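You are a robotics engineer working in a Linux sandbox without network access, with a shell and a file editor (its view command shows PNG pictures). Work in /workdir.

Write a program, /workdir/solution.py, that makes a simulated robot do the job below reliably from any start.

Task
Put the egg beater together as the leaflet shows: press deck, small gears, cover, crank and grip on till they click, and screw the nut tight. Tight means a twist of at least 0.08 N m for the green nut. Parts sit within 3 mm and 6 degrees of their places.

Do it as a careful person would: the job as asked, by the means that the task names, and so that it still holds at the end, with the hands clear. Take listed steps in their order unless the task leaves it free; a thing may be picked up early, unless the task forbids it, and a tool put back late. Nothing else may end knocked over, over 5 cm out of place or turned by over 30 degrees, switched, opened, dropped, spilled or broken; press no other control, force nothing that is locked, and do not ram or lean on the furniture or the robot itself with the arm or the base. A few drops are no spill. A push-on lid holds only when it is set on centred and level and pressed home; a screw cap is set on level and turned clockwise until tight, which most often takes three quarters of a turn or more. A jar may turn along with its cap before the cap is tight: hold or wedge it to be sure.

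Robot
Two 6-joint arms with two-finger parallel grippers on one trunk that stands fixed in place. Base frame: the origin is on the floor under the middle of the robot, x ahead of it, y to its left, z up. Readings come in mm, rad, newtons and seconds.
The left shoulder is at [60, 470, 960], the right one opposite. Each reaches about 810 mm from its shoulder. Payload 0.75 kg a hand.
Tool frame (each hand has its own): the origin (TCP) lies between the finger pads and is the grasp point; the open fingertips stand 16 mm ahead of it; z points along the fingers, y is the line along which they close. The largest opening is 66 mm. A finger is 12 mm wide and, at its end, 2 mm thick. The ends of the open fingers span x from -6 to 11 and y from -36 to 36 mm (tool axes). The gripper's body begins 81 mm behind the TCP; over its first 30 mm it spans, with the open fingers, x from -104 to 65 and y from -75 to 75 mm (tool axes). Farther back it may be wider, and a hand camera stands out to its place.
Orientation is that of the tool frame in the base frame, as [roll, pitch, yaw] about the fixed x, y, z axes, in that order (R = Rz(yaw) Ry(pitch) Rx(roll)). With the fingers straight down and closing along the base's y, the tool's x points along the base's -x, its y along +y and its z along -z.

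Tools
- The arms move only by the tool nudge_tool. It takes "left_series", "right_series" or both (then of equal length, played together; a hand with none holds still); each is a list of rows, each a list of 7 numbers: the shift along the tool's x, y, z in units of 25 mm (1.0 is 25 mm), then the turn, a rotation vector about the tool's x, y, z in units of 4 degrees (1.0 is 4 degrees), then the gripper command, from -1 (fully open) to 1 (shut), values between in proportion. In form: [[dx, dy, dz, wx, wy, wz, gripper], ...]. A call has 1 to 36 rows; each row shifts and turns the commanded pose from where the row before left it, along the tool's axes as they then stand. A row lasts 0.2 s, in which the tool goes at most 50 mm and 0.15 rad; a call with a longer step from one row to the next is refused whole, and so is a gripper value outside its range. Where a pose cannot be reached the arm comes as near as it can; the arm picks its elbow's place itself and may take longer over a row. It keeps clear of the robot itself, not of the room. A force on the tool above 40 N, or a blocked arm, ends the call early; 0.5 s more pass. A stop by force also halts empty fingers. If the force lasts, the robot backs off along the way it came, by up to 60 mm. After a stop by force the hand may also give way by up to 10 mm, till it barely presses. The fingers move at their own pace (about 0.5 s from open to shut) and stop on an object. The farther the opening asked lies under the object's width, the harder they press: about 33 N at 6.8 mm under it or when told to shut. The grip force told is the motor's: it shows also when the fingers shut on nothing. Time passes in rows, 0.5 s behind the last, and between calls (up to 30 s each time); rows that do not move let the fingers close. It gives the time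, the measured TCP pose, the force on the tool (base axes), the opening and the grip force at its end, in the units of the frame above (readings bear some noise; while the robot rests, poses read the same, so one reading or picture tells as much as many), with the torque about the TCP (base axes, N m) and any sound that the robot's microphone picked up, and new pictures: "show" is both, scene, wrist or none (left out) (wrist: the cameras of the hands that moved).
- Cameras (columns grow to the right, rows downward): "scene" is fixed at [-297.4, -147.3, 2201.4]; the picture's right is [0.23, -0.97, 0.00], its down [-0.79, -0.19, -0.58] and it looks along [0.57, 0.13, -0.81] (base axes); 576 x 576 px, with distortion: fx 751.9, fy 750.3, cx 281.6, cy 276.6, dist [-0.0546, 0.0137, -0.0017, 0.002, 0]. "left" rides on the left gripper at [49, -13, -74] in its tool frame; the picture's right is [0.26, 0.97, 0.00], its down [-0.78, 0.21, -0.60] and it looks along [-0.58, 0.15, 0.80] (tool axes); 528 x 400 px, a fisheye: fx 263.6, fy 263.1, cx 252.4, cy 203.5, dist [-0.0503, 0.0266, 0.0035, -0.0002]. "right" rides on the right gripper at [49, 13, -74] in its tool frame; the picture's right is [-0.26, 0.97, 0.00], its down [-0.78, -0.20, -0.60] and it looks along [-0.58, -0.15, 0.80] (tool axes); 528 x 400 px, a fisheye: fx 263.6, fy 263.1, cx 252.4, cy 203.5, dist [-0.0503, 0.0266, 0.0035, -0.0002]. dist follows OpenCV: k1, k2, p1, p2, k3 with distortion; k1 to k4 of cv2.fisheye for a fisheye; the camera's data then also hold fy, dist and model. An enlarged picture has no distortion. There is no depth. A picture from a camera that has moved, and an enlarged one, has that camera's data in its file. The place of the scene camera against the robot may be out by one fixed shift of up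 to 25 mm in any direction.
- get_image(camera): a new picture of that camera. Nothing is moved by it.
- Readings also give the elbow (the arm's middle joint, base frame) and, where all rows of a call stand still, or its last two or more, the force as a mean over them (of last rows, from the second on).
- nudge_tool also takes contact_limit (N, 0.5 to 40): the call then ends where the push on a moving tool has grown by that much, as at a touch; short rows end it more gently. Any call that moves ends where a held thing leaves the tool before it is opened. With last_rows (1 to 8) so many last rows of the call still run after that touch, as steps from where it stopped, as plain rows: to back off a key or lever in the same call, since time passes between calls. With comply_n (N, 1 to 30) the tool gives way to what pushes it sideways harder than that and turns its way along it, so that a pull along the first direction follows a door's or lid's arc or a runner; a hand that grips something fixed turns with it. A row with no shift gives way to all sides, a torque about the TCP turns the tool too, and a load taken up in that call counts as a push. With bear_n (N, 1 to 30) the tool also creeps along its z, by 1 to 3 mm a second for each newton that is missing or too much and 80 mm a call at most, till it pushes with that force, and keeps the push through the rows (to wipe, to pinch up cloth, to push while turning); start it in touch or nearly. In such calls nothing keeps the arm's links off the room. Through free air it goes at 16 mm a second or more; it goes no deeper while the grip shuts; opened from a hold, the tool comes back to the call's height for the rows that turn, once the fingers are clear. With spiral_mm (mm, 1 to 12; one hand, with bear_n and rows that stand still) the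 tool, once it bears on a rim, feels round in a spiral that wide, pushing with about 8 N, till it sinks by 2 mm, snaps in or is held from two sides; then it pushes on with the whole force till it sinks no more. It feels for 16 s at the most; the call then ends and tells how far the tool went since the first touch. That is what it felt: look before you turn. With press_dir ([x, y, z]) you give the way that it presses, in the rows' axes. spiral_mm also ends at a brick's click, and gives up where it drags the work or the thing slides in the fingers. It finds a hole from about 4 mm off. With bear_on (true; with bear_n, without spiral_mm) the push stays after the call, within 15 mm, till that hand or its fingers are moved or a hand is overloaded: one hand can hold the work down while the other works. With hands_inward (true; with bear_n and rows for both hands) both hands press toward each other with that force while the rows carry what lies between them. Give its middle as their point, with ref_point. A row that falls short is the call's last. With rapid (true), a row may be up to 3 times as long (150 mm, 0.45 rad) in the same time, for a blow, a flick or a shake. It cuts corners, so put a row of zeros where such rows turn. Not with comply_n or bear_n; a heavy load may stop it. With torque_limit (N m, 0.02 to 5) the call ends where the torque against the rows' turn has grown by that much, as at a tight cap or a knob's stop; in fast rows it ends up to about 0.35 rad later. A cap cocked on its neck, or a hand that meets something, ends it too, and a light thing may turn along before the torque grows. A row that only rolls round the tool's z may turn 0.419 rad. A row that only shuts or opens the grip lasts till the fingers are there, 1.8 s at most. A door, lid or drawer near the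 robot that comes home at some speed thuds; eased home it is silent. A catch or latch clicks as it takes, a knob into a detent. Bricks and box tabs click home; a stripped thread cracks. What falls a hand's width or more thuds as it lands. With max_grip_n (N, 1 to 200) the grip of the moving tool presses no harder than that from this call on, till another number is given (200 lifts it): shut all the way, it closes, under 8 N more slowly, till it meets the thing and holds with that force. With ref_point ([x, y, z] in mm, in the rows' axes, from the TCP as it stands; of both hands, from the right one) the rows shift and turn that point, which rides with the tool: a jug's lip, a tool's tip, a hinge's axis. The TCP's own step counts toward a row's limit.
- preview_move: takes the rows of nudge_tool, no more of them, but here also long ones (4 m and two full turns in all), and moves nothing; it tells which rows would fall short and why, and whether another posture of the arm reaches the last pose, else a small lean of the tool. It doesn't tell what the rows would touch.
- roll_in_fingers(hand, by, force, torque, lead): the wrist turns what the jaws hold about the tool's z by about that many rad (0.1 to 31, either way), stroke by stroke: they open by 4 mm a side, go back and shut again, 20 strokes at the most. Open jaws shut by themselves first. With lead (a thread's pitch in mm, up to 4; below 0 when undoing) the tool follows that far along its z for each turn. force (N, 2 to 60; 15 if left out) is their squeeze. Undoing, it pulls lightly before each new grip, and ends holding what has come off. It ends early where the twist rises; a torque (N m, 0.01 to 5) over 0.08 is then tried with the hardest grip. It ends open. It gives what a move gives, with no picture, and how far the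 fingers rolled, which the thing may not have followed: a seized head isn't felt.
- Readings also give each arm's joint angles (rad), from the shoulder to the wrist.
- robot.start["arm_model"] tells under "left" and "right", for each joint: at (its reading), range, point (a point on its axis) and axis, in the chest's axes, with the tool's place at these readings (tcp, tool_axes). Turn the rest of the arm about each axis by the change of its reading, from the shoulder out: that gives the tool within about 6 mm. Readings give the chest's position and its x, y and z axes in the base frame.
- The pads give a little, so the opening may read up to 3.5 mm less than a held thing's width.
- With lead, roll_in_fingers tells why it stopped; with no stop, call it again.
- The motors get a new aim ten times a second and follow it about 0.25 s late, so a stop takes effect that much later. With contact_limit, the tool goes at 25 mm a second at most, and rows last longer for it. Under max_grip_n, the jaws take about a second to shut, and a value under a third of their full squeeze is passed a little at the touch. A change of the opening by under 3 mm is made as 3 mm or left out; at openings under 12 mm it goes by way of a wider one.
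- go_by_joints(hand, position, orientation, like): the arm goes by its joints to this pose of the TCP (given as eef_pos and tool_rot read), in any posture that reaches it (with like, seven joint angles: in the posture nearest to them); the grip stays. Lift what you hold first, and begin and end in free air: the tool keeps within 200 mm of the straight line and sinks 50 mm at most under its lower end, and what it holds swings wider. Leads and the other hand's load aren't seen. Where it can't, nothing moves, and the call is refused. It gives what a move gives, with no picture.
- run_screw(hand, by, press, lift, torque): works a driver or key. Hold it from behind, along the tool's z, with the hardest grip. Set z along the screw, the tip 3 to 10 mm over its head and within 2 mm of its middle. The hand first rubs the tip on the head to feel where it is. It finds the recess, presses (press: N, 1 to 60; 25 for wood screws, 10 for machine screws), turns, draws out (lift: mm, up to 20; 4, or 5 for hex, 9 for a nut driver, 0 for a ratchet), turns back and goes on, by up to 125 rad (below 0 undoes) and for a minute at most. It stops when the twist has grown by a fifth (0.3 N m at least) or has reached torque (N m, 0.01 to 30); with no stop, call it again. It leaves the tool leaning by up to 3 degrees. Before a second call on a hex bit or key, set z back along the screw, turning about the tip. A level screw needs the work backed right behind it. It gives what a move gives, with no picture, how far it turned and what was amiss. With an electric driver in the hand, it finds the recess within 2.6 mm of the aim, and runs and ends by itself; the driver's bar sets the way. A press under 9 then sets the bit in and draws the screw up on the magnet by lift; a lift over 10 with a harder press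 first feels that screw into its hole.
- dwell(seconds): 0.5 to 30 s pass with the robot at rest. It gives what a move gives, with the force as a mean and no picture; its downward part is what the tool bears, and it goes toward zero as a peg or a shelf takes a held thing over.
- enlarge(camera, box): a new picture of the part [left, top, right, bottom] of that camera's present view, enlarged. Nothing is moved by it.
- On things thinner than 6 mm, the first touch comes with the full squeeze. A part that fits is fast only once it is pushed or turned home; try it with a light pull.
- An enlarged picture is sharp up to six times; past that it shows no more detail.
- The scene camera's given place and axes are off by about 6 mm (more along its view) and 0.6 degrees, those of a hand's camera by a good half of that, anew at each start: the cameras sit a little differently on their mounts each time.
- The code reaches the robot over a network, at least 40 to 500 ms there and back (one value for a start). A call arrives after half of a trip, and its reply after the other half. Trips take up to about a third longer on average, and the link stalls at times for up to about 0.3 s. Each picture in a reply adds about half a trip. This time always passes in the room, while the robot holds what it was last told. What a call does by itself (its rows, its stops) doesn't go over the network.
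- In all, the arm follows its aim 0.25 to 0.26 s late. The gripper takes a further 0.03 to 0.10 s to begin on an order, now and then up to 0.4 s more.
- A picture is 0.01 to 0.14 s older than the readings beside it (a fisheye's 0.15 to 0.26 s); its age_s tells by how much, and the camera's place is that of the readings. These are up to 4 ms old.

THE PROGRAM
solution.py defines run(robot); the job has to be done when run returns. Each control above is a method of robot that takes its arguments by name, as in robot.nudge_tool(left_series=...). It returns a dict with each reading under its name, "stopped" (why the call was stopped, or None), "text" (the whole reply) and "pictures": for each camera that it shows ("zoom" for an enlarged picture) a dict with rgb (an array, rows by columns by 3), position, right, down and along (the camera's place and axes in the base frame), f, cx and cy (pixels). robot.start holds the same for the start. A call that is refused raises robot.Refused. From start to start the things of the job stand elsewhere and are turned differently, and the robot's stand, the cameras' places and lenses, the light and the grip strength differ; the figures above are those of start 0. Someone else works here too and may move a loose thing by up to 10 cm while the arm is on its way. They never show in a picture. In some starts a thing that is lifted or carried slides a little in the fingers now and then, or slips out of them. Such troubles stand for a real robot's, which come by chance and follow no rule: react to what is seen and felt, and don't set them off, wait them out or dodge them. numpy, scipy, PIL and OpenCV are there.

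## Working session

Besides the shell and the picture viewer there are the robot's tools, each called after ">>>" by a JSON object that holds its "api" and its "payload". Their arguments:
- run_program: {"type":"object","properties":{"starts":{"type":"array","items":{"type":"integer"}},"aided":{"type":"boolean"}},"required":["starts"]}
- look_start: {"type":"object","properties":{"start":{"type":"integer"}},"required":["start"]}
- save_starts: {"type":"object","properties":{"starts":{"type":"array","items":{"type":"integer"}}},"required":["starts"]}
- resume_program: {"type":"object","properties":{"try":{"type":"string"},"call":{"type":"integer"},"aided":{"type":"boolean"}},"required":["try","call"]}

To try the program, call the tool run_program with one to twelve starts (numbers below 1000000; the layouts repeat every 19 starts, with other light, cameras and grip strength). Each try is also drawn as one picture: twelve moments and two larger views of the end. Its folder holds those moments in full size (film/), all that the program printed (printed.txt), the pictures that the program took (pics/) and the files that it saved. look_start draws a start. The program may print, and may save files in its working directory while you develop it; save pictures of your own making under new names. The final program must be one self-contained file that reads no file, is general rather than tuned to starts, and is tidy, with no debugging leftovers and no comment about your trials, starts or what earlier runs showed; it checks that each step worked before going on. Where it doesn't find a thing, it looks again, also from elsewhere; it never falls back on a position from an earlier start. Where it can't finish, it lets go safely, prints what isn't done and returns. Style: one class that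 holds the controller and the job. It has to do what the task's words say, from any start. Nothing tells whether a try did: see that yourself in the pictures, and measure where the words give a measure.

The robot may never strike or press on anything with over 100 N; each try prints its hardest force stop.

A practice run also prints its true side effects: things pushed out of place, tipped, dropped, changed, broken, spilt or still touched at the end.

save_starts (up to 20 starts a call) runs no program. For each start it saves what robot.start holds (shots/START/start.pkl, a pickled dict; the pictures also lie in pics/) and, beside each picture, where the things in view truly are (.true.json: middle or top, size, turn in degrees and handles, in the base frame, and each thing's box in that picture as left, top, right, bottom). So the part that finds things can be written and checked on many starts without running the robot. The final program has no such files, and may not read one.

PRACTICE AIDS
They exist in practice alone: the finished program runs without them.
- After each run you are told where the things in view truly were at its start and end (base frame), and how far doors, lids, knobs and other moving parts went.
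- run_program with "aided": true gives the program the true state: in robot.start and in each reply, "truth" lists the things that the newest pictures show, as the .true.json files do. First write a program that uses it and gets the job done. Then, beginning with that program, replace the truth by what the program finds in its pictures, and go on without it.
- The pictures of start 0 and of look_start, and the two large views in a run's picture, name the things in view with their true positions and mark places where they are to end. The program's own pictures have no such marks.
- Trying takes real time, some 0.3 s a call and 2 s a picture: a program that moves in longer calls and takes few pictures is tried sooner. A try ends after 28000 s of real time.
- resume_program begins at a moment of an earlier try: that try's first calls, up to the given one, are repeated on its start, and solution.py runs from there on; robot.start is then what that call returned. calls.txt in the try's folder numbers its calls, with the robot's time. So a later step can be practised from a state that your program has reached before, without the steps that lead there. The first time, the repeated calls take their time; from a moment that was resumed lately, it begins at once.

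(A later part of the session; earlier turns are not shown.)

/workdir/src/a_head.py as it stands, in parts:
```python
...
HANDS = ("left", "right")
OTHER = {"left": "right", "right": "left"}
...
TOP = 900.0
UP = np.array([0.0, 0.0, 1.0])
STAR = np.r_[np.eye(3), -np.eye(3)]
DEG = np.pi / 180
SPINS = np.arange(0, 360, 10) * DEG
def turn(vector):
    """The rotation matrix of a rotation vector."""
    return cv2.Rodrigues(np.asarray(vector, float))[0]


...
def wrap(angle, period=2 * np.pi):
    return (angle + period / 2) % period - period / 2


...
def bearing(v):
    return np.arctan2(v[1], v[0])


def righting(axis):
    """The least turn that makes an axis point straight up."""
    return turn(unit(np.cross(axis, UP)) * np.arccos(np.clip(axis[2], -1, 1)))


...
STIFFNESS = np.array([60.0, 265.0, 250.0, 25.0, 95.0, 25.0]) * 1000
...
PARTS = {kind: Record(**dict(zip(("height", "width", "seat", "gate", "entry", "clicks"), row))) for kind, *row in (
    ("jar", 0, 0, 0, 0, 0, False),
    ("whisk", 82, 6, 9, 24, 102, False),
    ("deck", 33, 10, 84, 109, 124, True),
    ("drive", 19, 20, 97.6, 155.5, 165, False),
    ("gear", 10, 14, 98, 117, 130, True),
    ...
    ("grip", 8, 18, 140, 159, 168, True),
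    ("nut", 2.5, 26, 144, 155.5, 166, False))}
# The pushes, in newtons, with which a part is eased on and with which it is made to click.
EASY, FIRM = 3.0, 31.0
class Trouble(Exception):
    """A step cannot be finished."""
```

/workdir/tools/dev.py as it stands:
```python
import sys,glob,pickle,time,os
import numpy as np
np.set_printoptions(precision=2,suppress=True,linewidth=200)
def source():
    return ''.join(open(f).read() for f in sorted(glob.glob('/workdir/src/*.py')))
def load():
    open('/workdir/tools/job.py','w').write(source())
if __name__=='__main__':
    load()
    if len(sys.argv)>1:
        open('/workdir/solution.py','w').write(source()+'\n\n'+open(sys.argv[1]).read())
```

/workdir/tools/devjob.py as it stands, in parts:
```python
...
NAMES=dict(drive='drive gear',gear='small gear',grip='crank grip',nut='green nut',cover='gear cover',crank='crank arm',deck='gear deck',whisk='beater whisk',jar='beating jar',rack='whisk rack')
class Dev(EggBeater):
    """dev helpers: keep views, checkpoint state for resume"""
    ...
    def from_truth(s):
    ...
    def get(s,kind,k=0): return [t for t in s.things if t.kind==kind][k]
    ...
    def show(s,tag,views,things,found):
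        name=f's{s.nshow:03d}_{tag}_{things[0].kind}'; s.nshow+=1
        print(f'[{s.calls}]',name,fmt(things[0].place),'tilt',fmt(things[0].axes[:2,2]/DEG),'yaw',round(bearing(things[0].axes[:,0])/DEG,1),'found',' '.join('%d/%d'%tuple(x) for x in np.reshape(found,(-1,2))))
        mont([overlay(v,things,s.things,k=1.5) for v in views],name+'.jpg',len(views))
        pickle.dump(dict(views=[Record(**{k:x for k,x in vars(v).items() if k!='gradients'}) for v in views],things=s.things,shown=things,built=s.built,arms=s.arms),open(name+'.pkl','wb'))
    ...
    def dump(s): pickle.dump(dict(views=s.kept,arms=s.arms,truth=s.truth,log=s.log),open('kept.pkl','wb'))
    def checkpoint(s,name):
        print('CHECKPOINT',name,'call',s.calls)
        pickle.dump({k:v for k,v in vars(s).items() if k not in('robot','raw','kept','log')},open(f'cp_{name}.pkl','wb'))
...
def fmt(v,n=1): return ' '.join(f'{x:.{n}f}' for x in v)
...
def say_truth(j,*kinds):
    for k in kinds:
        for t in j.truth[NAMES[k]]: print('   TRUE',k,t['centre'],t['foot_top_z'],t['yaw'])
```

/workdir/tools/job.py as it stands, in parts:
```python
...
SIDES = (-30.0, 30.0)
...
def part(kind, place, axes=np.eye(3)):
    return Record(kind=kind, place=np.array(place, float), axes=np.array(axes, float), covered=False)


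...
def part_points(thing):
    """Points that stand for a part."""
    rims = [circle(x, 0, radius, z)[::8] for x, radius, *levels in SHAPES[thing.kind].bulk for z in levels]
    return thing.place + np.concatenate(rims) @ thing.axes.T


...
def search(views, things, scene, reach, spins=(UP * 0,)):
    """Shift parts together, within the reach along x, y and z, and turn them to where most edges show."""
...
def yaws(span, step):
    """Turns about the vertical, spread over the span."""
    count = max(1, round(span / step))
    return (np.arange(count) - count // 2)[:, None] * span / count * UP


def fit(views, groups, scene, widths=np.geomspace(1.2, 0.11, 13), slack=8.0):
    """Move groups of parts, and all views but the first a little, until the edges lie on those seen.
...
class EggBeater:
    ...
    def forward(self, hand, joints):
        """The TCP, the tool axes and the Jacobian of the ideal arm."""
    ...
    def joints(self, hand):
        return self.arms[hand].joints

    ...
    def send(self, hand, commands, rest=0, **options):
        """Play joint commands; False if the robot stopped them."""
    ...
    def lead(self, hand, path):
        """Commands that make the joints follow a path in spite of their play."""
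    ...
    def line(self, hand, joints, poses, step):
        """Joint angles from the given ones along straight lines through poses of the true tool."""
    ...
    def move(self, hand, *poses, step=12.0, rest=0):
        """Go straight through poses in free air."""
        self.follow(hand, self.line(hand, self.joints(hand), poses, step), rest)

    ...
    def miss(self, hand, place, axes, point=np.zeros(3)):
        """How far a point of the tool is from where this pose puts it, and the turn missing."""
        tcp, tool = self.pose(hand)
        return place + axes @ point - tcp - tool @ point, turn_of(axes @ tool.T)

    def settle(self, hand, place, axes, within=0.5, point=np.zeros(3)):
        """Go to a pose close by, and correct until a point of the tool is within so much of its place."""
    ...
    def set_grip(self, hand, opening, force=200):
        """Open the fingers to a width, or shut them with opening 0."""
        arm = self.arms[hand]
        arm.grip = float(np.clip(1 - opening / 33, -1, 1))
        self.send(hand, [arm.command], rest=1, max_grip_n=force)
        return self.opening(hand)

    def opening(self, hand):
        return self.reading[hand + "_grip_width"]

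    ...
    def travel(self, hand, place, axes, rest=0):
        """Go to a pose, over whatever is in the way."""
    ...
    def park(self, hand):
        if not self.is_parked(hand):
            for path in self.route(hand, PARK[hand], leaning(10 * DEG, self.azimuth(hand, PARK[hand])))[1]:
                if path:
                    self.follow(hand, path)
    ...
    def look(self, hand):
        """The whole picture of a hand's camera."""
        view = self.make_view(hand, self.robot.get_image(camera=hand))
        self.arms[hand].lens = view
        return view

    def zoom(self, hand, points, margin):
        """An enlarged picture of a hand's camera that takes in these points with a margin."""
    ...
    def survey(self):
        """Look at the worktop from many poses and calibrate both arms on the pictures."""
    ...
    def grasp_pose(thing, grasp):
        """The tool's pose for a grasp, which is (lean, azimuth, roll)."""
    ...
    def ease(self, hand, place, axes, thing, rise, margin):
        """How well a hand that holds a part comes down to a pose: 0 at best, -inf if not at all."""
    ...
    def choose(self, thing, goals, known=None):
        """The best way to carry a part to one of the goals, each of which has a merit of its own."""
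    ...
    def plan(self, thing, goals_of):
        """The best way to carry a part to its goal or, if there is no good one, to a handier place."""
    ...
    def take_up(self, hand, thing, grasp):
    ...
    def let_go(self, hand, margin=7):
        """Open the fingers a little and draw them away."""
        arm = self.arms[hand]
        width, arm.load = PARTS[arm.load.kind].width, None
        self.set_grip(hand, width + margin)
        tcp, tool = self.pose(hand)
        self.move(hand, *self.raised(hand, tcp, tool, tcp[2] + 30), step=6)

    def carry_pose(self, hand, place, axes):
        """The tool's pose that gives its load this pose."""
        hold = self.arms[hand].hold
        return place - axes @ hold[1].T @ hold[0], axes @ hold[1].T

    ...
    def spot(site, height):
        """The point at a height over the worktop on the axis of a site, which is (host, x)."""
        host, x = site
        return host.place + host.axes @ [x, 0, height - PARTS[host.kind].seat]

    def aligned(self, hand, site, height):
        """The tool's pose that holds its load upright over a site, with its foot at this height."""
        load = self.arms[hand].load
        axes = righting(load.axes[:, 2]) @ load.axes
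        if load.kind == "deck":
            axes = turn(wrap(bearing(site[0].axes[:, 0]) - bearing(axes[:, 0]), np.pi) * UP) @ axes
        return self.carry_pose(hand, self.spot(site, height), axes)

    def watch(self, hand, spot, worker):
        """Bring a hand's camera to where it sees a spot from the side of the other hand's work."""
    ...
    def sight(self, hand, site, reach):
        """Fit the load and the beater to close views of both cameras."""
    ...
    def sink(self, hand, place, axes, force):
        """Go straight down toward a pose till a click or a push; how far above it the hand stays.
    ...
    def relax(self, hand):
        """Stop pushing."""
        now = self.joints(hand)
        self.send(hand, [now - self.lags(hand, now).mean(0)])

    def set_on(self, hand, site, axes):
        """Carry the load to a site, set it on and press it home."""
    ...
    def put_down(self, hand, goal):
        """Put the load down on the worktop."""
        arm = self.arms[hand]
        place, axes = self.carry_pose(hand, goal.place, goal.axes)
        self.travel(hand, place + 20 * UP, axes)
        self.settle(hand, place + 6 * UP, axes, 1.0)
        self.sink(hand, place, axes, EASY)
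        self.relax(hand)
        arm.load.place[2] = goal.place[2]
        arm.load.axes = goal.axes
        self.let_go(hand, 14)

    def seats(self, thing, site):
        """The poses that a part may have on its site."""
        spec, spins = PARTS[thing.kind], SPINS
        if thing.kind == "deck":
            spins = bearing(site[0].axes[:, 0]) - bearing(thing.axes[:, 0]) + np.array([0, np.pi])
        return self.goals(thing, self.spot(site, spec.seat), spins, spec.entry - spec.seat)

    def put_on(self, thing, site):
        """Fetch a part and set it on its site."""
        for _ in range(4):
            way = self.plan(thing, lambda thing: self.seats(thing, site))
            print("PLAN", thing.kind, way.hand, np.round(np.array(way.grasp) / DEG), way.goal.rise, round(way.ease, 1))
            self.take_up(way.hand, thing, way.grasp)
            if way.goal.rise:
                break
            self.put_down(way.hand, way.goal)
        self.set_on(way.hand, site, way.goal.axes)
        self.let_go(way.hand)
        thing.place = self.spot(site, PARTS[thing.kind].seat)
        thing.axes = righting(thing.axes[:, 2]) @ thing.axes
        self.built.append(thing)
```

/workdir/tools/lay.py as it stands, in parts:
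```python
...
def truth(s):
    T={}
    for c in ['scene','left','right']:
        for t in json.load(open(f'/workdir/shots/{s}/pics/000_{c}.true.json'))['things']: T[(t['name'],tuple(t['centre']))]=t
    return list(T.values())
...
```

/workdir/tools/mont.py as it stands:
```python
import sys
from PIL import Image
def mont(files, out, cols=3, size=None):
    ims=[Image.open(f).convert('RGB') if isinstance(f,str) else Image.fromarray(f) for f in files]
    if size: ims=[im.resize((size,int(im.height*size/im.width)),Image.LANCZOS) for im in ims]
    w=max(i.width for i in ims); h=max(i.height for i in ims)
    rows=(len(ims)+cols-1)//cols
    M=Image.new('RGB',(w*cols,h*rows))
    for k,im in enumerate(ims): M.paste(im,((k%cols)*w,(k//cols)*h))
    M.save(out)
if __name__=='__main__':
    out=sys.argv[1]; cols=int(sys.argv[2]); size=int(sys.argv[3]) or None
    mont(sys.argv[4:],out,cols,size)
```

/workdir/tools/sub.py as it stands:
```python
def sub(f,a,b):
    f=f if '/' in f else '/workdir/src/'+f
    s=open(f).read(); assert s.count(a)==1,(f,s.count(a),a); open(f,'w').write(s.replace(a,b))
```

View /workdir/runs/018_start0/film.png

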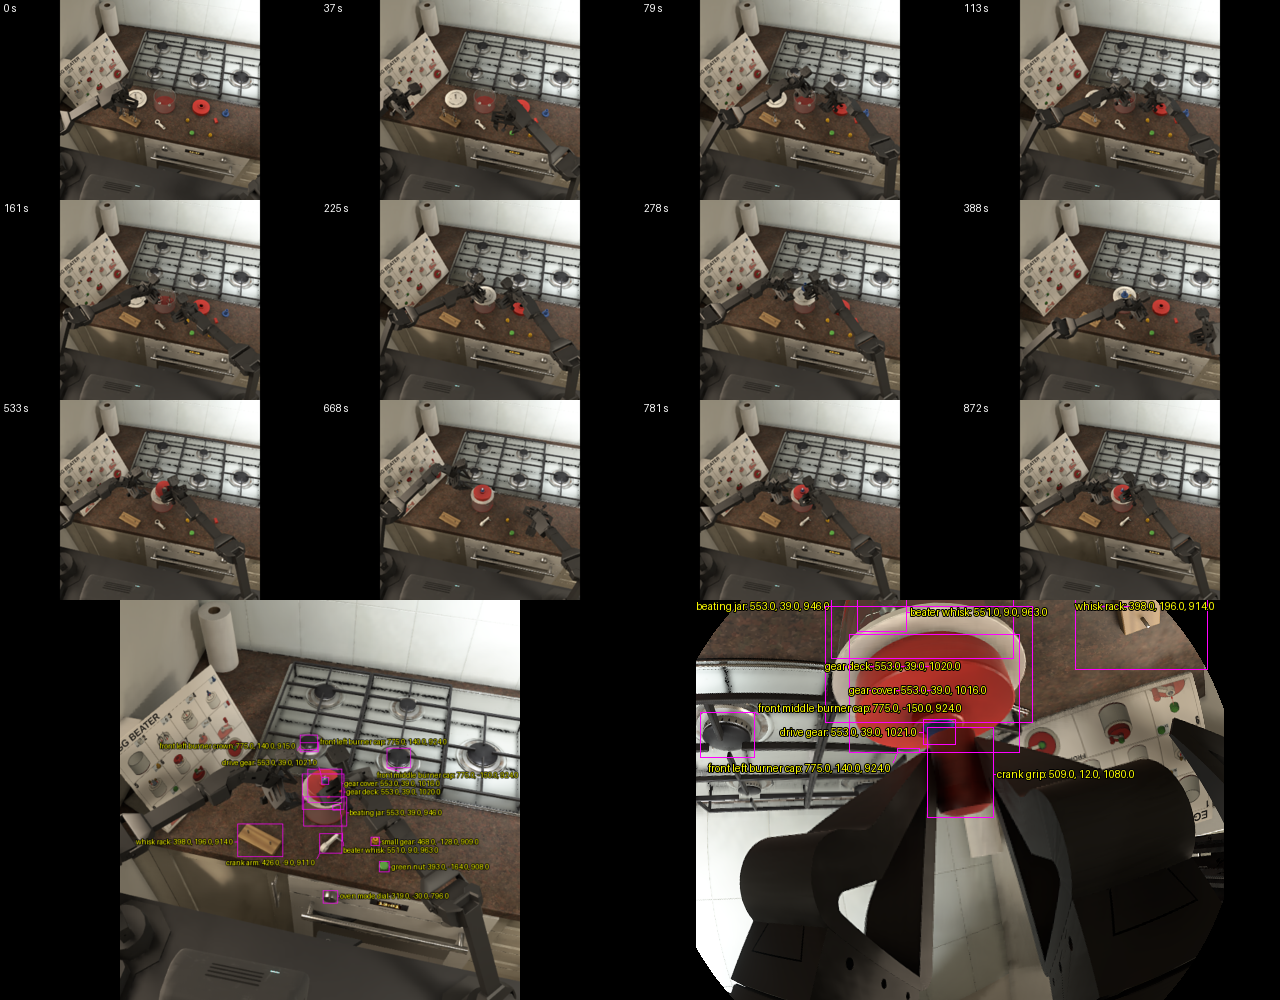

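```bash
cd /workdir; head -40 runs/018_start0/printed.txt; echo; grep -n "" runs/018_start0/calls.txt | sed -n '1,5p;330,345p;395,400p;446,456p' | cut -c1-200; echo; grep -n "" runs/017_start0/calls.txt | sed -n '330,345p;395,400p;446,456p' | cut -c1-200
```

```text
[ 550.14   33.4  1033.7 ] -147.06036110707467
PLAN grip right [0. 0. 0.] 0 -4.3
[454] s036_locate_grip 518.3 -273.9 908.8 tilt -52.8 -22.0 yaw -157.4 found 245/431
took the grip: 16.0 wide
  sink466 -0.4 0.5 0.4 r -0.2 0.4 0.0 P0 F -3 0 0
  sink467 -0.4 0.9 -0.7 r -0.0 0.3 0.4 P0 F 5 2 1
  sink468 0.0 0.9 -0.6 r 0.0 0.1 0.3 P0 F 5 2 2
  sink469 0.1 0.6 -0.3 r 0.0 0.0 0.1 P2 F 1 -0 9
  sink470 0.1 0.5 -0.4 r 0.1 0.0 0.0 P3 F -1 -1 8
PLAN grip right [ 40.   0. 180.] 28 -3.8
[478] s037_locate_grip 517.2 -276.0 907.3 tilt -57.0 5.0 yaw 175.0 found 217/431
took the grip: 17.0 wide
[495] s038_sight_grip 507.9 5.2 1070.7 tilt -0.9 -0.6 yaw 45.0 found 108/187 72/271 233/603 0/22 28/299 52/316
[500] s039_sight_grip 509.5 12.2 1067.2 tilt 0.0 0.5 yaw 44.7 found 106/188 28/272 307/440 0/0 39/263 75/340
  sink509 0.5 -0.2 18.2 r -0.2 0.0 -0.0 P0 F 7 7 2
  sink510 0.3 0.3 15.8 r -0.0 0.1 -0.1 P0 F 7 8 2
  sink511 0.3 0.2 13.3 r 0.0 0.1 -0.1 P0 F 7 8 2
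  sink512 -0.5 0.7 10.2 r 0.3 0.1 0.0 P0 F 6 7 3
  sink513 -0.7 -0.2 7.4 r 0.1 0.0 0.1 P0 F 7 7 2
  sink514 0.9 -0.8 4.2 r 0.0 -0.2 -0.2 P0 F 0 1 2
  sink515 0.6 -0.3 0.2 r 0.0 0.0 -0.1 P0 F 2 1 3
  sink516 0.4 0.2 -1.3 r -0.1 -0.2 0.2 P0 F 4 3 -1
  sink517 0.7 -0.0 -0.9 r -0.1 -0.3 0.2 P0 F 6 6 2
  sink518 0.7 -0.7 -5.5 r -0.4 0.2 -0.2 P2 F -2 -2 -1
  sink519 0.3 -0.4 -6.5 r -0.2 0.2 -0.0 P0 F 6 7 2
  sink520 0.1 -0.5 -6.7 r -0.2 0.1 0.1 P0 F 7 8 1
  sink521 -0.8 -1.3 -10.9 r -0.3 0.5 0.0 P2 F 0 1 1
[525] s040_sight_grip 508.5 11.5 1067.8 tilt -1.2 -2.9 yaw 44.7 found 112/183 18/248 402/429 0/0 32/251 61/330
[532] s041_sight_grip 510.1 13.7 1069.0 tilt -0.1 -0.2 yaw 44.6 found 107/180 15/248 449/497 0/0 38/248 68/317
  sink535 -0.2 -0.9 19.7 r 0.0 0.3 -0.1 P0 F 7 6 2
  sink536 -0.3 -0.9 18.6 r -0.1 -0.1 -0.2 P0 F 8 9 4
  sink537 -0.5 -0.9 17.0 r -0.2 -0.1 -0.2 P0 F 5 6 2
  sink538 -0.7 -0.2 17.2 r 0.2 0.0 -0.1 P0 F 3 3 1
  sink539 -0.5 -0.9 9.5 r -0.6 0.8 -0.2 P2 F -3 -4 -1
  sink540 -0.9 0.7 6.3 r -0.3 0.0 0.1 P0 F 7 8 3
  sink541 -0.9 0.3 5.7 r -0.0 -0.1 0.0 P0 F 6 8 4
  sink542 -0.9 0.2 5.7 r -0.0 -0.1 0.0 P0 F 6 8 3
  sink543 -1.2 0.1 0.5 r -0.3 0.6 0.0 P2 F -2 -2 0
  sink544 1.0 -1.0 -1.2 r -0.1 0.2 -0.1 P0 F 6 7 2
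  sink545 -0.1 -0.6 -1.0 r -0.1 0.1 -0.1 P0 F 7 9 2

1:1 1.0 s go_by_joints
2:2 2.1 s go_by_joints
3:3 5.3 s nudge_tool
4:4 7.7 s nudge_tool
5:5 8.0 s get_image
330:330 454.2 s nudge_tool
331:331 455.2 s nudge_tool
332:332 456.5 s nudge_tool
333:333 457.5 s nudge_tool
334:334 458.5 s nudge_tool
335:335 459.5 s nudge_tool
336:336 460.5 s nudge_tool
337:337 461.6 s nudge_tool
338:338 462.8 s nudge_tool
339:339 463.9 s nudge_tool
340:340 465.1 s nudge_tool
341:341 465.4 s enlarge
342:342 465.8 s enlarge
343:343 470.0 s nudge_tool
344:344 472.0 s nudge_tool
345:345 477.7 s nudge_tool
395:395 539.9 s enlarge
396:396 543.2 s nudge_tool
397:397 545.2 s nudge_tool
398:398 548.9 s nudge_tool
399:399 551.1 s nudge_tool
400:400 554.3 s nudge_tool
446:446 608.7 s nudge_tool
447:447 609.0 s enlarge
448:448 609.4 s enlarge
449:449 613.5 s nudge_tool
450:450 615.5 s nudge_tool
451:451 628.0 s nudge_tool
452:452 628.9 s go_by_joints
453:453 632.1 s nudge_tool
454:454 632.4 s enlarge
455:455 634.3 s nudge_tool
456:456 635.3 s nudge_tool

330:330 453.6 s nudge_tool
331:331 454.6 s nudge_tool
332:332 455.6 s nudge_tool
333:333 456.5 s nudge_tool
334:334 457.5 s nudge_tool
335:335 458.5 s nudge_tool
336:336 459.5 s nudge_tool
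337:337 460.5 s nudge_tool
338:338 461.5 s nudge_tool
339:339 462.5 s nudge_tool
340:340 463.7 s nudge_tool
341:341 464.0 s enlarge
342:342 464.4 s enlarge
343:343 468.6 s nudge_tool
344:344 470.6 s nudge_tool
345:345 476.4 s nudge_tool
395:395 539.1 s enlarge
396:396 542.5 s nudge_tool
397:397 544.5 s nudge_tool
398:398 548.4 s nudge_tool
399:399 550.4 s nudge_tool
400:400 553.5 s nudge_tool
446:446 607.9 s nudge_tool
447:447 608.2 s enlarge
448:448 608.6 s enlarge
449:449 612.5 s nudge_tool
450:450 614.5 s nudge_tool
```

```bash
cd /workdir
python3 - <<'E'
import sys; sys.path.insert(0,'tools')
from sub import sub
sub('a_head.py','("nut", 2.5, 26,','("nut", 4, 26,')
E
cat > src/f_job.py <<'E'

    # ---- The nut ----

    def sweep(self, hand, nut, lean):
        """The longest clockwise run of azimuths along which a hand can go round the nut."""
        best, run = [], []
        for azimuth in self.azimuth(hand, nut.place) + np.arange(55, -56, -5) * DEG:
            pose = self.grasp_pose(nut, (lean, azimuth, 0))
            clear = self.ease(hand, *pose, nut, 10, 16) > -np.inf
            run = run + [azimuth] if clear else []
            best = max(best, run, key=len)
        return best

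    # ---- The job ----

    def put_down(self, hand, goal):
        """Put the load down on the worktop."""
        arm = self.arms[hand]
        place, axes = self.carry_pose(hand, goal.place, goal.axes)
        self.travel(hand, place + 20 * UP, axes)
        self.settle(hand, place + 6 * UP, axes, 1.0)
        self.sink(hand, place, axes, EASY)
        self.relax(hand)
        arm.load.place[2] = goal.place[2]
        arm.load.axes = goal.axes
        self.let_go(hand, 14)

    def seats(self, thing, site):
        """The poses that a part may have on its site."""
        spec, spins = PARTS[thing.kind], SPINS
        if thing.kind == "deck":
            spins = bearing(site[0].axes[:, 0]) - bearing(thing.axes[:, 0]) + np.array([0, np.pi])
        goals = self.goals(thing, self.spot(site, spec.seat), spins, spec.entry - spec.seat)
        if thing.kind == "crank":
            nearer = min(HANDS, key=lambda hand: np.linalg.norm(site[0].place - self.arms[hand].shoulder))
            aside = -100 * DEG if nearer == "left" else 100 * DEG
            for goal in goals:
                goal.merit = -(wrap(bearing(goal.axes[:, 0]) - aside) / (20 * DEG)) ** 2
        return goals

    def fetch(self, thing, site):
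        """Take a part so that it can be set on its site."""
        for _ in range(4):
            way = self.plan(thing, lambda thing: self.seats(thing, site))
            print("PLAN", thing.kind, way.hand, np.round(np.array(way.grasp) / DEG), way.goal.rise, round(way.ease, 1))
            self.take_up(way.hand, thing, way.grasp)
            if way.goal.rise:
                return way
            self.put_down(way.hand, way.goal)
        raise Trouble(f"the {thing.kind} cannot be taken the right way round")

    def put_on(self, thing, site):
        """Fetch a part and set it on its site."""
        way = self.fetch(thing, site)
        self.set_on(way.hand, site, way.goal.axes)
        self.let_go(way.hand)
        thing.place = self.spot(site, PARTS[thing.kind].seat)
        thing.axes = righting(thing.axes[:, 2]) @ thing.axes
        self.built.append(thing)
        self.trace_done(thing)

    def put_both_on(self, things, sites):
        """Set two like parts on their sites, each on the one that suits it better."""
        def worth(order):
            return sum(max(self.choose(thing, self.seats(thing, site)).ease, -20)
                       for thing, site in zip(order, sites))
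        for thing, site in zip(max(things, things[::-1], key=worth), sites):
            self.put_on(thing, site)

    def every(self, kind):
        return [thing for thing in self.things if thing.kind == kind]

    def assemble(self):
        (jar,), (deck,), (crank,), whisks = map(self.every, ("jar", "deck", "crank", "whisk"))
        pins = [(jar, x) for x in SIDES]
        pins.sort(key=lambda pin: -np.linalg.norm(self.spot(pin, 0) - self.arms["left"].shoulder))
        self.put_both_on(whisks, pins)
        self.put_on(deck, (jar, 0))
        jar.covered = True
        for whisk in whisks:
            whisk.place = min((self.spot((deck, x), PARTS["whisk"].seat) for x in SIDES),
                              key=lambda spot: np.linalg.norm(spot - whisk.place))
        self.put_on(*self.every("drive"), (deck, 0))
        self.put_both_on(self.every("gear"), [(whisk, 0) for whisk in whisks])
        self.put_on(*self.every("cover"), (deck, 0))
        self.put_on(crank, (deck, 0))
        self.put_on(*self.every("grip"), (crank, 50))

    def trace_done(self, *_):
        pass
E
python3 tools/dev.py
cat >> tools/devjob.py <<'E'
def _done(s,t):
    print('DONE',t.kind,'clock',s.reading['clock'],'calls',s.calls); say_truth(s,t.kind,'jar')
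Dev.trace_done=_done
E
cat > solution.py <<'E'
import sys; sys.path.insert(0,'/workdir/tools')
from devjob import *
def nut_exp(j):
    nut=j.get('nut'); deck=j.get('deck'); site=(deck,0); spec=PARTS['nut']
    way=j.fetch(nut,site); h=way.hand; a=j.arms[h]; o=OTHER[h]
    hover=j.carry_pose(h,j.spot(site,spec.entry),way.goal.axes)
    j.travel(h,*hover); j.watch(o,j.spot(site,spec.gate-5),hover)
    j.sight(h,site,5)
    j.settle(h,*j.aligned(h,site,spec.gate+5),0.8,a.hold[0])
    j.sight(h,site,2)
    j.settle(h,*j.aligned(h,site,spec.gate+2.5),0.5,a.hold[0])
    j.checkpoint('hover_nut')
    left=j.sink(h,*j.aligned(h,site,spec.gate-6),EASY)
    j.sight(h,site,2); say_truth(j,'nut','jar','deck','crank')
    lean=way.grasp[0]; ghost=part('nut',j.spot(site,spec.seat))
    a.load=None; j.things=[t for t in j.things if t is not nut]
    for hh in HANDS:
        for l in (45,50,55,60): print('sweep',hh,l,len(j.sweep(hh,ghost,l*DEG))*5-5)
    az=j.sweep(h,ghost,lean); j.things.append(nut); a.load=nut
    print('azimuths',np.round(np.array(az)/DEG),'now',bearing(j.pose(h)[1][:,2])/DEG)
    j.park(o)
    jar0=j.truth[NAMES['jar']][0]['yaw']
    for stroke in range(22):
        tcp,tool=j.pose(h); c=j.spot(site,nut.place[2]-TOP); a0=bearing(tool[:,2])
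        span=wrap(a0-az[-1]); n=max(1,round(span/(10*DEG)))
        for k in range(1,n+1):
            R=turn(-span*k/n*UP); goal=(c+R@(tcp-c),R@tool)
            path=j.line(h,j.joints(h),[goal],18)
            cmds=[q-2.0*j.forward(h,q)[2][2]/STIFFNESS for q in j.lead(h,path)]
            ok=j.send(h,cmds)
            d,w=j.miss(h,*goal,a.hold[0])
            print(f'  st{stroke}.{k} [{j.calls}]',fmt(-d),'r',fmt(-w/DEG,2),'F',fmt(j.reading[h+'_wrist_force'],0),'T',fmt(j.reading[h+'_wrist_torque'],2),'w',j.opening(h),j.reading[h+'_grasp_force'])
            if k%3==0 or k==n:
                j.look(h); t=j.truth[NAMES['nut']][0]; jy=j.truth[NAMES['jar']][0]['yaw']
                print('     nut',t['centre'],t['foot_top_z'],t['yaw'],'jar',j.truth[NAMES['jar']][0]['centre'],jy,'deck',j.truth[NAMES['deck']][0]['yaw'],'crank',j.truth[NAMES['crank']][0]['yaw'],'hand',round(bearing(j.pose(h)[1][:,2])/DEG))
                if abs(jy-jar0)>20: raise Trouble('jar turns')
            if not ok or any('crack' in x for x in j.sounds): raise Trouble('stop')
        a.load=None; j.set_grip(h,38)
        nut.place=j.spot(site,nut.place[2]-TOP)
        j.move(h,*[j.grasp_pose(nut,(lean,x,0)) for x in az[::-1]],step=40)
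        v=j.zoom(h,np.r_[part_points(nut),nut.place+25*STAR],2)
        search([v],j.built+[nut],j.things,(3,3,0)); search([v],[nut],j.things,(0,0,3),yaws(np.pi/6,0.06))
        found=fit([v],[([nut],nut.place.copy(),[.5,.5,1,.01,.01,.05]),(j.built,nut.place.copy(),[2,2,.5,.005,.005,.03])],j.things)
        j.show('regrip',[v],[nut,*j.built],found)
        j.settle(h,*j.grasp_pose(nut,(lean,az[0],0)),0.7)
        j.checkpoint(f'regrip{stroke}')
        print('regrip',j.set_grip(h,0))
        tcp,tool=j.pose(h); a.load,a.hold=nut,((nut.place-tcp)@tool,tool.T@nut.axes)
def run(robot):
    j=Dev(robot)
    try:
        j.survey(); j.from_truth()
        j.assemble(); j.checkpoint('grip')
        nut_exp(j)
    except Exception: traceback.print_exc(file=sys.stdout)
    finally: j.dump()
E
```

```text
(no output)
```

>>> {"api": "run_program", "payload": {"starts": [0,1,3], "aided": true}}

```text
start 0: the program ran to its end; ended at 414 s after 315 calls; force stops 0; side effects: none; picture: runs/019_start0/film.png
truly, at the start (base frame, mm): beating jar middle [547.0, 24.0, 946.0], turned 88.0 degrees; beater whisk middle [410.0, 231.0, 968.0], turned -108.0 degrees; beater whisk middle [387.0, 159.0, 968.0], turned -108.0 degrees; drive gear middle [561.0, -337.0, 923.0], turned -117.0 degrees; gear deck middle [546.0, 201.0, 936.0], turned -73.0 degrees; small gear middle [403.0, -264.0, 909.0], turned 11.0 degrees; small gear middle [468.0, -128.0, 909.0], turned -37.0 degrees; gear cover middle [568.0, -190.0, 916.0], turned -111.0 degrees; crank arm middle [406.0, 19.0, 913.0], turned -123.0 degrees; crank grip middle [499.0, -287.0, 910.0], turned -55.0 degrees; green nut middle [393.0, -164.0, 908.0], turned -50.0 degrees; whisk rack middle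 [398.0, 195.0, 914.0], turned -108.0 degrees; oven mode dial middle [319.0, -30.0, 796.0], turned to 0.0 degrees (shut 0.0, open 270.0); leaflet middle [592.0, 474.0, 1033.0], turned -22.0 degrees; oven temperature dial middle [319.0, -370.0, 796.0], turned to 0.0 degrees (shut 0.0, open 260.0)
truly, at the end (base frame, mm): beating jar middle [547.0, 24.0, 946.0], turned 88.0 degrees; beater whisk middle [549.0, 54.0, 963.0], turned -119.0 degrees; beater whisk middle [547.0, -6.0, 963.0], turned -118.0 degrees; drive gear middle [561.0, -337.0, 923.0], turned -117.0 degrees; gear deck middle [517.0, 287.0, 936.0], turned -71.0 degrees; small gear middle [403.0, -264.0, 909.0], turned 11.0 degrees; small gear middle [468.0, -128.0, 909.0], turned -37.0 degrees; gear cover middle [568.0, -190.0, 916.0], turned -111.0 degrees; crank arm middle [406.0, 19.0, 913.0], turned -123.0 degrees; crank grip middle [499.0, -287.0, 910.0], turned -55.0 degrees; green nut middle [393.0, -164.0, 908.0], turned -50.0 degrees; whisk rack middle [399.0, 197.0, 914.0], turned -108.0 degrees; front left burner cap middle [775.0, 140.0, 924.0], turned -90.0 degrees; front left burner crown middle [775.0, 140.0, 915.0], turned -90.0 degrees; front middle burner cap middle [775.0, -150.0, 924.0], turned -90.0 degrees; front middle burner crown middle [775.0, -150.0, 915.0], turned -90.0 degrees
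truly, parts that move: oven mode dial turns from 0 (shut) to 270 (open) degrees: 0 at the start, 0 to 0 on the way, 0 at the end; oven temperature dial turns from 0 (shut) to 260 (open) degrees: 0 at the start, 0 to 0 on the way, 0 at the end; back left burner knob turns from 0 (shut) to 180 (open) degrees: 0 at the start, 0 to 0 on the way, 0 at the end
 0.4 0.1 P2 F -1 2 0
[259] s015_sight_deck 555.6 29.8 1012.8 tilt 0.1 0.3 yaw -89.4 found 205/611 104/857 87/212 160/461
[262] s016_sight_deck 555.2 29.2 1012.4 tilt 0.3 -0.2 yaw -88.1 found 221/608 109/832 80/187 178/480
  sink270 0.6 -0.3 24.7 r -0.2 0.1 0.2 P0 F 2 -2 4
  sink271 -0.6 -0.6 23.1 r -0.3 -0.0 -0.3 P0 F 6 -7 0
  sink272 0.1 1.0 21.3 r -0.3 -0.2 0.3 P0 F 0 -0 1
  sink273 -0.2 0.2 18.9 r -0.2 -0.1 0.1 P0 F 2 -2 3
  sink274 -0.5 -0.6 16.5 r -0.2 -0.1 -0.1 P0 F 1 -2 2
  sink275 0.4 -0.1 13.4 r -0.3 -0.1 -0.1 P0 F 1 -1 2
  sink276 0.9 0.2 10.2 r -0.2 -0.2 0.0 P0 F 1 -1 3
  sink277 0.6 0.2 6.5 r -0.3 -0.2 -0.0 P0 F 0 -2 2
  sink278 0.4 0.3 2.6 r -0.2 -0.1 -0.0 P0 F 1 -1 2
  sink279 0.1 0.2 -0.8 r 0.0 0.1 -0.0 P0 F -4 4 -2
  sink280 0.9 0.1 -2.2 r -0.2 0.0 0.2 P0 F 1 -1 2
  sink281 0.2 -0.1 -3.4 r -0.3 -0.0 -0.1 P0 F 7 -7 0
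  sink282 0.1 -0.5 -5.6 r -0.3 0.1 -0.0 P0 F -5 6 -2
  sink283 0.3 0.4 -9.0 r 0.0 0.2 0.1 P0 F 2 -1 2
[287] s017_sight_deck 555.7 26.4 1014.3 tilt 0.2 0.3 yaw -86.6 found 220/599 134/849 74/154 152/420
[292] s018_sight_deck 556.8 28.1 1010.4 tilt 0.5 0.1 yaw -88.5 found 215/591 114/829 79/189 182/516
  sink298 1.0 0.5 23.5 r -0.0 0.1 0.3 P0 F 7 -8 1
  sink299 0.9 0.5 23.8 r -0.3 -0.1 0.2 P0 F 4 -3 -1
  sink300 -0.3 0.4 19.2 r 0.1 0.6 0.0 P2 F -1 1 1
  sink301 1.3 1.4 16.2 r 0.3 0.2 0.3 P0 F 2 -1 3
  sink302 1.1 0.8 13.9 r 0.0 0.2 0.3 P0 F 4 -5 -1
  sink303 0.9 1.0 12.6 r -0.1 0.2 0.4 P0 F 7 -7 2
  sink304 -0.1 0.2 8.5 r -0.1 0.2 -0.0 P0 F 1 -2 1
  sink305 -0.1 0.5 5.2 r -0.2 0.2 -0.0 P0 F 1 -0 1
  sink306 -0.4 0.7 2.0 r -0.2 0.2 -0.0 P0 F 1 -2 3
  sink307 0.6 0.4 0.8 r -0.0 -0.0 -0.0 P0 F -6 7 -0
  sink308 1.0 0.8 -0.2 r -0.1 -0.1 0.2 P0 F 2 -1 2
  sink309 0.7 1.1 -1.1 r 0.3 -0.1 -0.0 P0 F -1 1 1
  sink310 0.8 0.9 -1.1 r 0.1 -0.2 0.2 P0 F 1 -1 2
  sink311 -1.2 1.2 -7.8 r 0.5 0.8 0.2 P2 F -3 3 0
  sink312 0.1 0.2 -7.7 r 0.0 0.2 0.1 P0 F 7 -7 0
  sink313 -1.3 0.6 -11.0 r 0.3 0.5 -0.1 P2 F 0 0 2
Traceback (most recent call last):
  File "solution.py", line 53, in run
    j.assemble(); j.checkpoint('grip')
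    ~~~~~~~~~~^^
  File "/workdir/tools/job.py", line 1325, in assemble
    self.put_on(deck, (jar, 0))
    ~~~~~~~~~~~^^^^^^^^^^^^^^^^
  File "/workdir/tools/job.py", line 1302, in put_on
    self.set_on(way.hand, site, way.goal.axes)
    ~~~~~~~~~~~^^^^^^^^^^^^^^^^^^^^^^^^^^^^^^^
  File "/workdir/tools/job.py", line 1241, in set_on
    raise Trouble(f"the {arm.load.kind} does not go home")
job.Trouble: the deck does not go home

start 1: the program ran to its end; ended at 349 s after 316 calls; force stops 0; side effects: none; picture: runs/019_start1/film.png
truly, at the start (base frame, mm): beating jar middle [499.0, 7.0, 946.0], turned -94.0 degrees; beater whisk middle [329.0, 232.0, 968.0], turned -81.0 degrees; beater whisk middle [340.0, 157.0, 968.0], turned -81.0 degrees; drive gear middle [481.0, -218.0, 923.0], turned 5.0 degrees; gear deck middle [492.0, 188.0, 936.0], turned 41.0 degrees; small gear middle [405.0, -141.0, 909.0], turned -25.0 degrees; small gear middle [475.0, -124.0, 909.0], turned -30.0 degrees; gear cover middle [373.0, -286.0, 916.0], turned 122.0 degrees; crank arm middle [340.0, 70.0, 913.0], turned 157.0 degrees; crank grip middle [483.0, -290.0, 910.0], turned -86.0 degrees; green nut middle [379.0, -30.0, 908.0], turned -87.0 degrees; whisk rack middle [334.0, 195.0, 914.0], turned -81.0 degrees; oven mode dial middle [269.0, -30.0, 796.0], turned to 0.0 degrees (shut 0.0, open 270.0); leaflet middle [554.0, 480.0, 1033.0], turned -22.0 degrees; oven temperature dial middle [269.0, -370.0, 796.0], turned to 0.0 degrees (shut 0.0, open 260.0)
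truly, at the end (base frame, mm): beating jar middle [499.0, 7.0, 946.0], turned -94.0 degrees; beater whisk middle [497.0, -24.0, 963.0], turned -91.0 degrees; beater whisk middle [502.0, 37.0, 963.0], turned -71.0 degrees; drive gear middle [481.0, -218.0, 923.0], turned 5.0 degrees; gear deck middle [490.0, 186.0, 936.0], turned 41.0 degrees; small gear middle [405.0, -141.0, 909.0], turned -25.0 degrees; small gear middle [475.0, -124.0, 909.0], turned -30.0 degrees; gear cover middle [373.0, -286.0, 916.0], turned 122.0 degrees; crank arm middle [340.0, 70.0, 913.0], turned 157.0 degrees; crank grip middle [483.0, -290.0, 910.0], turned -86.0 degrees; green nut middle [379.0, -30.0, 908.0], turned -87.0 degrees; whisk rack middle [334.0, 193.0, 914.0], turned -82.0 degrees; front left burner cap middle [725.0, 140.0, 924.0], turned -90.0 degrees; front left burner crown middle [725.0, 140.0, 915.0], turned -90.0 degrees; front middle burner cap middle [725.0, -150.0, 924.0], turned -90.0 degrees; front middle burner crown middle [725.0, -150.0, 915.0], turned -90.0 degrees
truly, parts that move: oven mode dial turns from 0 (shut) to 270 (open) degrees: 0 at the start, 0 to 0 on the way, 0 at the end; oven temperature dial turns from 0 (shut) to 260 (open) degrees: 0 at the start, 0 to 0 on the way, 0 at the end; back left burner knob turns from 0 (shut) to 180 (open) degrees: 0 at the start, 0 to 0 on the way, 0 at the end; front left burner knob turns from 0 (shut) to 180 (open) degrees: 0 at the start, 0 to 0 on the way, 0 at the end
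6 -0
  sink259 0.6 0.8 5.1 r 0.3 -0.1 0.0 P0 F 7 -7 1
  sink260 -1.4 -0.2 0.2 r 0.0 0.1 -0.0 P0 F 1 -1 2
  sink261 -0.7 -0.2 -2.4 r 0.4 -0.1 -0.2 P0 F 0 -1 1
  sink262 -0.9 0.4 -5.4 r 0.3 -0.1 -0.3 P0 F 5 -5 -1
  sink263 -0.7 1.6 -10.2 r 0.3 -0.1 -0.1 P0 F -3 3 -0
[267] s019_sight_deck 509.7 -7.0 1015.0 tilt -0.3 -0.4 yaw 86.1 found 122/468 139/950 111/200 213/477
[274] s020_sight_deck 512.8 -1.5 1013.3 tilt -1.7 -0.2 yaw 84.5 found 123/459 156/972 101/200 176/406
  sink278 0.1 -0.1 26.1 r 0.0 -0.4 -0.2 P0 F 1 -1 3
  sink279 0.2 0.8 24.0 r -0.1 -0.0 0.1 P0 F 0 -1 2
  sink280 0.9 1.1 20.7 r 0.2 -0.1 -0.1 P0 F 1 -1 2
  sink281 0.6 0.6 17.4 r 0.4 -0.2 -0.3 P0 F 1 -1 3
  sink282 -0.3 0.6 13.7 r 0.4 -0.2 -0.2 P0 F 2 -0 2
  sink283 -0.6 0.3 9.1 r -0.2 0.2 0.1 P0 F 1 -1 2
  sink284 -0.6 -0.0 5.7 r 0.1 0.1 -0.0 P0 F 1 -0 3
  sink285 0.4 1.4 0.8 r 0.1 -0.0 -0.0 P0 F 1 -2 2
  sink286 -0.2 1.1 -1.3 r 0.2 0.1 -0.1 P0 F -1 1 0
  sink287 -0.5 0.5 -3.0 r 0.2 0.1 -0.1 P0 F -0 -1 2
  sink288 -0.7 0.1 -4.2 r 0.2 0.1 -0.2 P0 F 1 -1 2
  sink289 1.3 1.1 -5.4 r 0.2 0.1 -0.2 P0 F 0 -1 2
  sink290 0.1 -0.1 -7.4 r 0.1 -0.2 -0.1 P0 F 4 -4 0
  sink291 -0.9 -0.1 -11.1 r -0.2 0.3 -0.1 P0 F -1 2 0
[295] s021_sight_deck 511.0 -0.9 1016.7 tilt -0.4 0.1 yaw 85.3 found 98/446 168/949 116/236 218/447
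[301] s022_sight_deck 508.4 2.8 1011.4 tilt -0.0 -0.1 yaw 86.3 found 148/585 162/939 94/190 228/501
  sink304 -0.0 0.4 22.8 r -0.0 -0.1 0.0 P0 F 6 -7 1
  sink305 -0.2 0.0 19.7 r -0.1 -0.2 -0.0 P0 F -1 -0 1
  sink306 0.8 0.5 16.0 r 0.0 -0.0 0.0 P0 F 1 -2 3
  sink307 1.2 0.6 12.7 r 0.0 -0.0 0.1 P0 F 1 -1 2
  sink308 0.6 -0.3 8.9 r -0.0 -0.1 0.0 P0 F 1 -0 2
  sink309 -0.4 -0.6 4.1 r 0.1 0.1 0.1 P0 F 2 -1 2
  sink310 -0.5 -1.1 0.2 r -0.0 -0.0 -0.0 P0 F 1 -1 2
  sink311 1.1 0.2 -1.3 r 0.1 -0.4 -0.0 P0 F 6 -6 -0
  sink312 -0.3 0.7 -5.2 r 0.4 0.1 -0.0 P0 F -0 1 1
  sink313 0.4 -0.5 -7.0 r -0.2 0.2 0.0 P0 F 1 -1 1
  sink314 0.5 -0.3 -8.7 r -0.0 -0.1 0.0 P0 F 4 -4 -1
Traceback (most recent call last):
  File "solution.py", line 53, in run
    j.assemble(); j.checkpoint('grip')
    ~~~~~~~~~~^^
  File "/workdir/tools/job.py", line 1325, in assemble
    self.put_on(deck, (jar, 0))
    ~~~~~~~~~~~^^^^^^^^^^^^^^^^
  File "/workdir/tools/job.py", line 1302, in put_on
    self.set_on(way.hand, site, way.goal.axes)
    ~~~~~~~~~~~^^^^^^^^^^^^^^^^^^^^^^^^^^^^^^^
  File "/workdir/tools/job.py", line 1241, in set_on
    raise Trouble(f"the {arm.load.kind} does not go home")
job.Trouble: the deck does not go home

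start 3: the program ran to its end; ended at 633 s after 488 calls; force stops 0; side effects: none; picture: runs/019_start3/film.png
truly, at the start (base frame, mm): beating jar middle [447.0, 36.0, 946.0], turned 94.0 degrees; beater whisk middle [301.0, 263.0, 968.0], turned -81.0 degrees; beater whisk middle [313.0, 188.0, 968.0], turned -81.0 degrees; drive gear middle [338.0, -313.0, 923.0], turned 174.0 degrees; gear deck middle [433.0, 198.0, 936.0], turned -89.0 degrees; small gear middle [475.0, -356.0, 909.0], turned 21.0 degrees; small gear middle [318.0, -218.0, 909.0], turned 79.0 degrees; gear cover middle [433.0, -180.0, 916.0], turned -28.0 degrees; crank arm middle [299.0, 1.0, 913.0], turned -180.0 degrees; crank grip middle [309.0, -71.0, 910.0], turned -156.0 degrees; green nut middle [398.0, -286.0, 908.0], turned -70.0 degrees; whisk rack middle [307.0, 226.0, 914.0], turned -81.0 degrees; oven mode dial middle [219.0, -30.0, 796.0], turned to 0.0 degrees (shut 0.0, open 270.0); oven temperature dial middle [219.0, -370.0, 796.0], turned to 0.0 degrees (shut 0.0, open 260.0); leaflet middle [492.0, 479.0, 1033.0], turned -23.0 degrees
truly, at the end (base frame, mm): beating jar middle [447.0, 37.0, 946.0], turned 94.0 degrees; beater whisk middle [449.0, 7.0, 963.0], turned -91.0 degrees; beater whisk middle [445.0, 67.0, 963.0], turned -79.0 degrees; drive gear middle [447.0, 37.0, 1021.0], turned -157.0 degrees; gear deck middle [447.0, 37.0, 1020.0], turned -87.0 degrees; small gear middle [449.0, 7.0, 1007.0], turned 43.0 degrees; small gear middle [445.0, 67.0, 1007.0], turned 95.0 degrees; gear cover middle [447.0, 37.0, 1015.0], turned -7.0 degrees; crank arm middle [441.0, 15.0, 1046.0], turned -104.0 degrees; crank grip middle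 [309.0, -71.0, 910.0], turned -156.0 degrees; green nut middle [398.0, -286.0, 908.0], turned -70.0 degrees; oven mode dial middle [219.0, -30.0, 796.0], turned to 0.0 degrees (shut 0.0, open 270.0); whisk rack middle [306.0, 226.0, 914.0], turned -81.0 degrees; oven temperature dial middle [219.0, -370.0, 796.0], turned to 0.0 degrees (shut 0.0, open 260.0); front middle burner cap middle [675.0, -150.0, 924.0], turned -90.0 degrees; front middle burner crown middle [675.0, -150.0, 915.0], turned -90.0 degrees
truly, parts that move: oven mode dial turns from 0 (shut) to 270 (open) degrees: 0 at the start, 0 to 0 on the way, 0 at the end; oven temperature dial turns from 0 (shut) to 260 (open) degrees: 0 at the start, 0 to 0 on the way, 0 at the end; back left burner knob turns from 0 (shut) to 180 (open) degrees: 0 at the start, 0 to 0 on the way, 0 at the end; front left burner knob turns from 0 (shut) to 180 (open) degrees: 0 at the start, 0 to 0 on the way, 0 at the end; oven door turns from 0 (shut) to 88 (open) degrees: -0 at the start, -0 to -0 on the way, -0 at the end
te_crank 329.5 1.7 899.9 tilt 0.0 0.0 yaw -178.7 found 133/192
took the crank: 26.5 wide
[452] s026_sight_crank 453.3 40.4 1066.4 tilt -1.4 -2.3 yaw -102.8 found 89/151 242/261 273/338 776/969
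[460] s027_sight_crank 455.1 38.6 1062.4 tilt -0.2 -0.2 yaw -102.8 found 88/151 238/247 314/370 803/1013
  sink463 0.4 -1.1 20.1 r -0.4 -0.1 -0.0 P0 F 7 8 2
  sink464 -0.8 -0.2 15.2 r -0.1 -0.3 0.3 P0 F 7 8 2
  sink465 -0.1 -0.2 11.2 r -0.2 0.0 0.1 P0 F -0 -0 1
  sink466 -0.5 -0.3 7.0 r -0.4 -0.2 0.3 P0 F 6 5 1
  sink467 -0.1 -0.1 2.6 r 0.0 -0.1 0.0 P0 F 0 0 3
  sink468 0.5 -0.1 1.0 r -0.1 -0.2 -0.0 P0 F -0 1 5
  sink469 0.7 -0.1 0.7 r 0.2 -0.3 -0.1 P0 F 5 6 -0
  sink470 0.9 0.3 0.9 r 0.4 -0.6 -0.2 P2 F 1 2 9
  sink471 0.6 0.0 1.0 r 0.3 -0.5 -0.0 P3 F -1 -2 8
  sink472 0.6 -0.1 1.0 r 0.2 -0.5 -0.1 P4 F 2 2 13
  sink473 -0.1 -0.9 1.0 r -0.1 -0.2 0.3 P6 F -0 1 9
  sink474 0.1 -0.9 0.9 r -0.1 -0.3 0.2 P8 F -1 -1 11
  sink475 -0.1 -1.0 1.0 r -0.2 -0.2 0.2 P10 F 2 1 15
  sink476 -0.1 -1.1 1.0 r -0.3 -0.1 0.1 P13 F 1 1 16
  sink477 -0.2 -1.1 0.9 r -0.3 -0.1 0.1 P16 F -1 -0 18
  sink478 -0.2 -1.2 0.9 r -0.3 -0.1 0.0 P19 F 2 2 24
   SOUND 479 heard: snap
  sink479 0.4 -1.1 0.1 r -0.3 -0.1 -0.1 P22 F 0 1 25
DONE crank clock 614.3 calls 482
   TRUE crank [441.0, 15.0, 1046.0] [1032.0, 1059.0] -104.0
   TRUE jar [447.0, 37.0, 946.0] [900.0, 992.0] 94.0
PLAN grip left [ 45.   0. 180.] 28 -2.8
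[488] s028_locate_grip 324.0 -83.4 909.1 tilt -28.6 49.6 yaw 119.9 found 80/407
Traceback (most recent call last):
  File "solution.py", line 53, in run
    j.assemble(); j.checkpoint('grip')
    ~~~~~~~~~~^^
  File "/workdir/tools/job.py", line 1334, in assemble
    self.put_on(*self.every("grip"), (crank, 50))
    ~~~~~~~~~~~^^^^^^^^^^^^^^^^^^^^^^^^^^^^^^^^^^
  File "/workdir/tools/job.py", line 1301, in put_on
    way = self.fetch(thing, site)
  File "/workdir/tools/job.py", line 1293, in fetch
    self.take_up(way.hand, thing, way.grasp)
    ~~~~~~~~~~~~^^^^^^^^^^^^^^^^^^^^^^^^^^^^
  File "/workdir/tools/job.py", line 1103, in take_up
    self.move(hand, (place + 7 * UP, axes))
    ~~~~~~~~~^^^^^^^^^^^^^^^^^^^^^^^^^^^^^^
  File "/workdir/tools/job.py", line 711, in move
    self.follow(hand, self.line(hand, self.joints(hand), poses, step), rest)
                      ~~~~~~~~~^^^^^^^^^^^^^^^^^^^^^^^^^^^^^^^^^^^^^^
  File "/workdir/tools/job.py", line 704, in line
    raise Trouble(f"the {hand} hand cannot reach {np.round(goal)}")
job.Trouble: the left hand cannot reach [314. -67. 924.]
```

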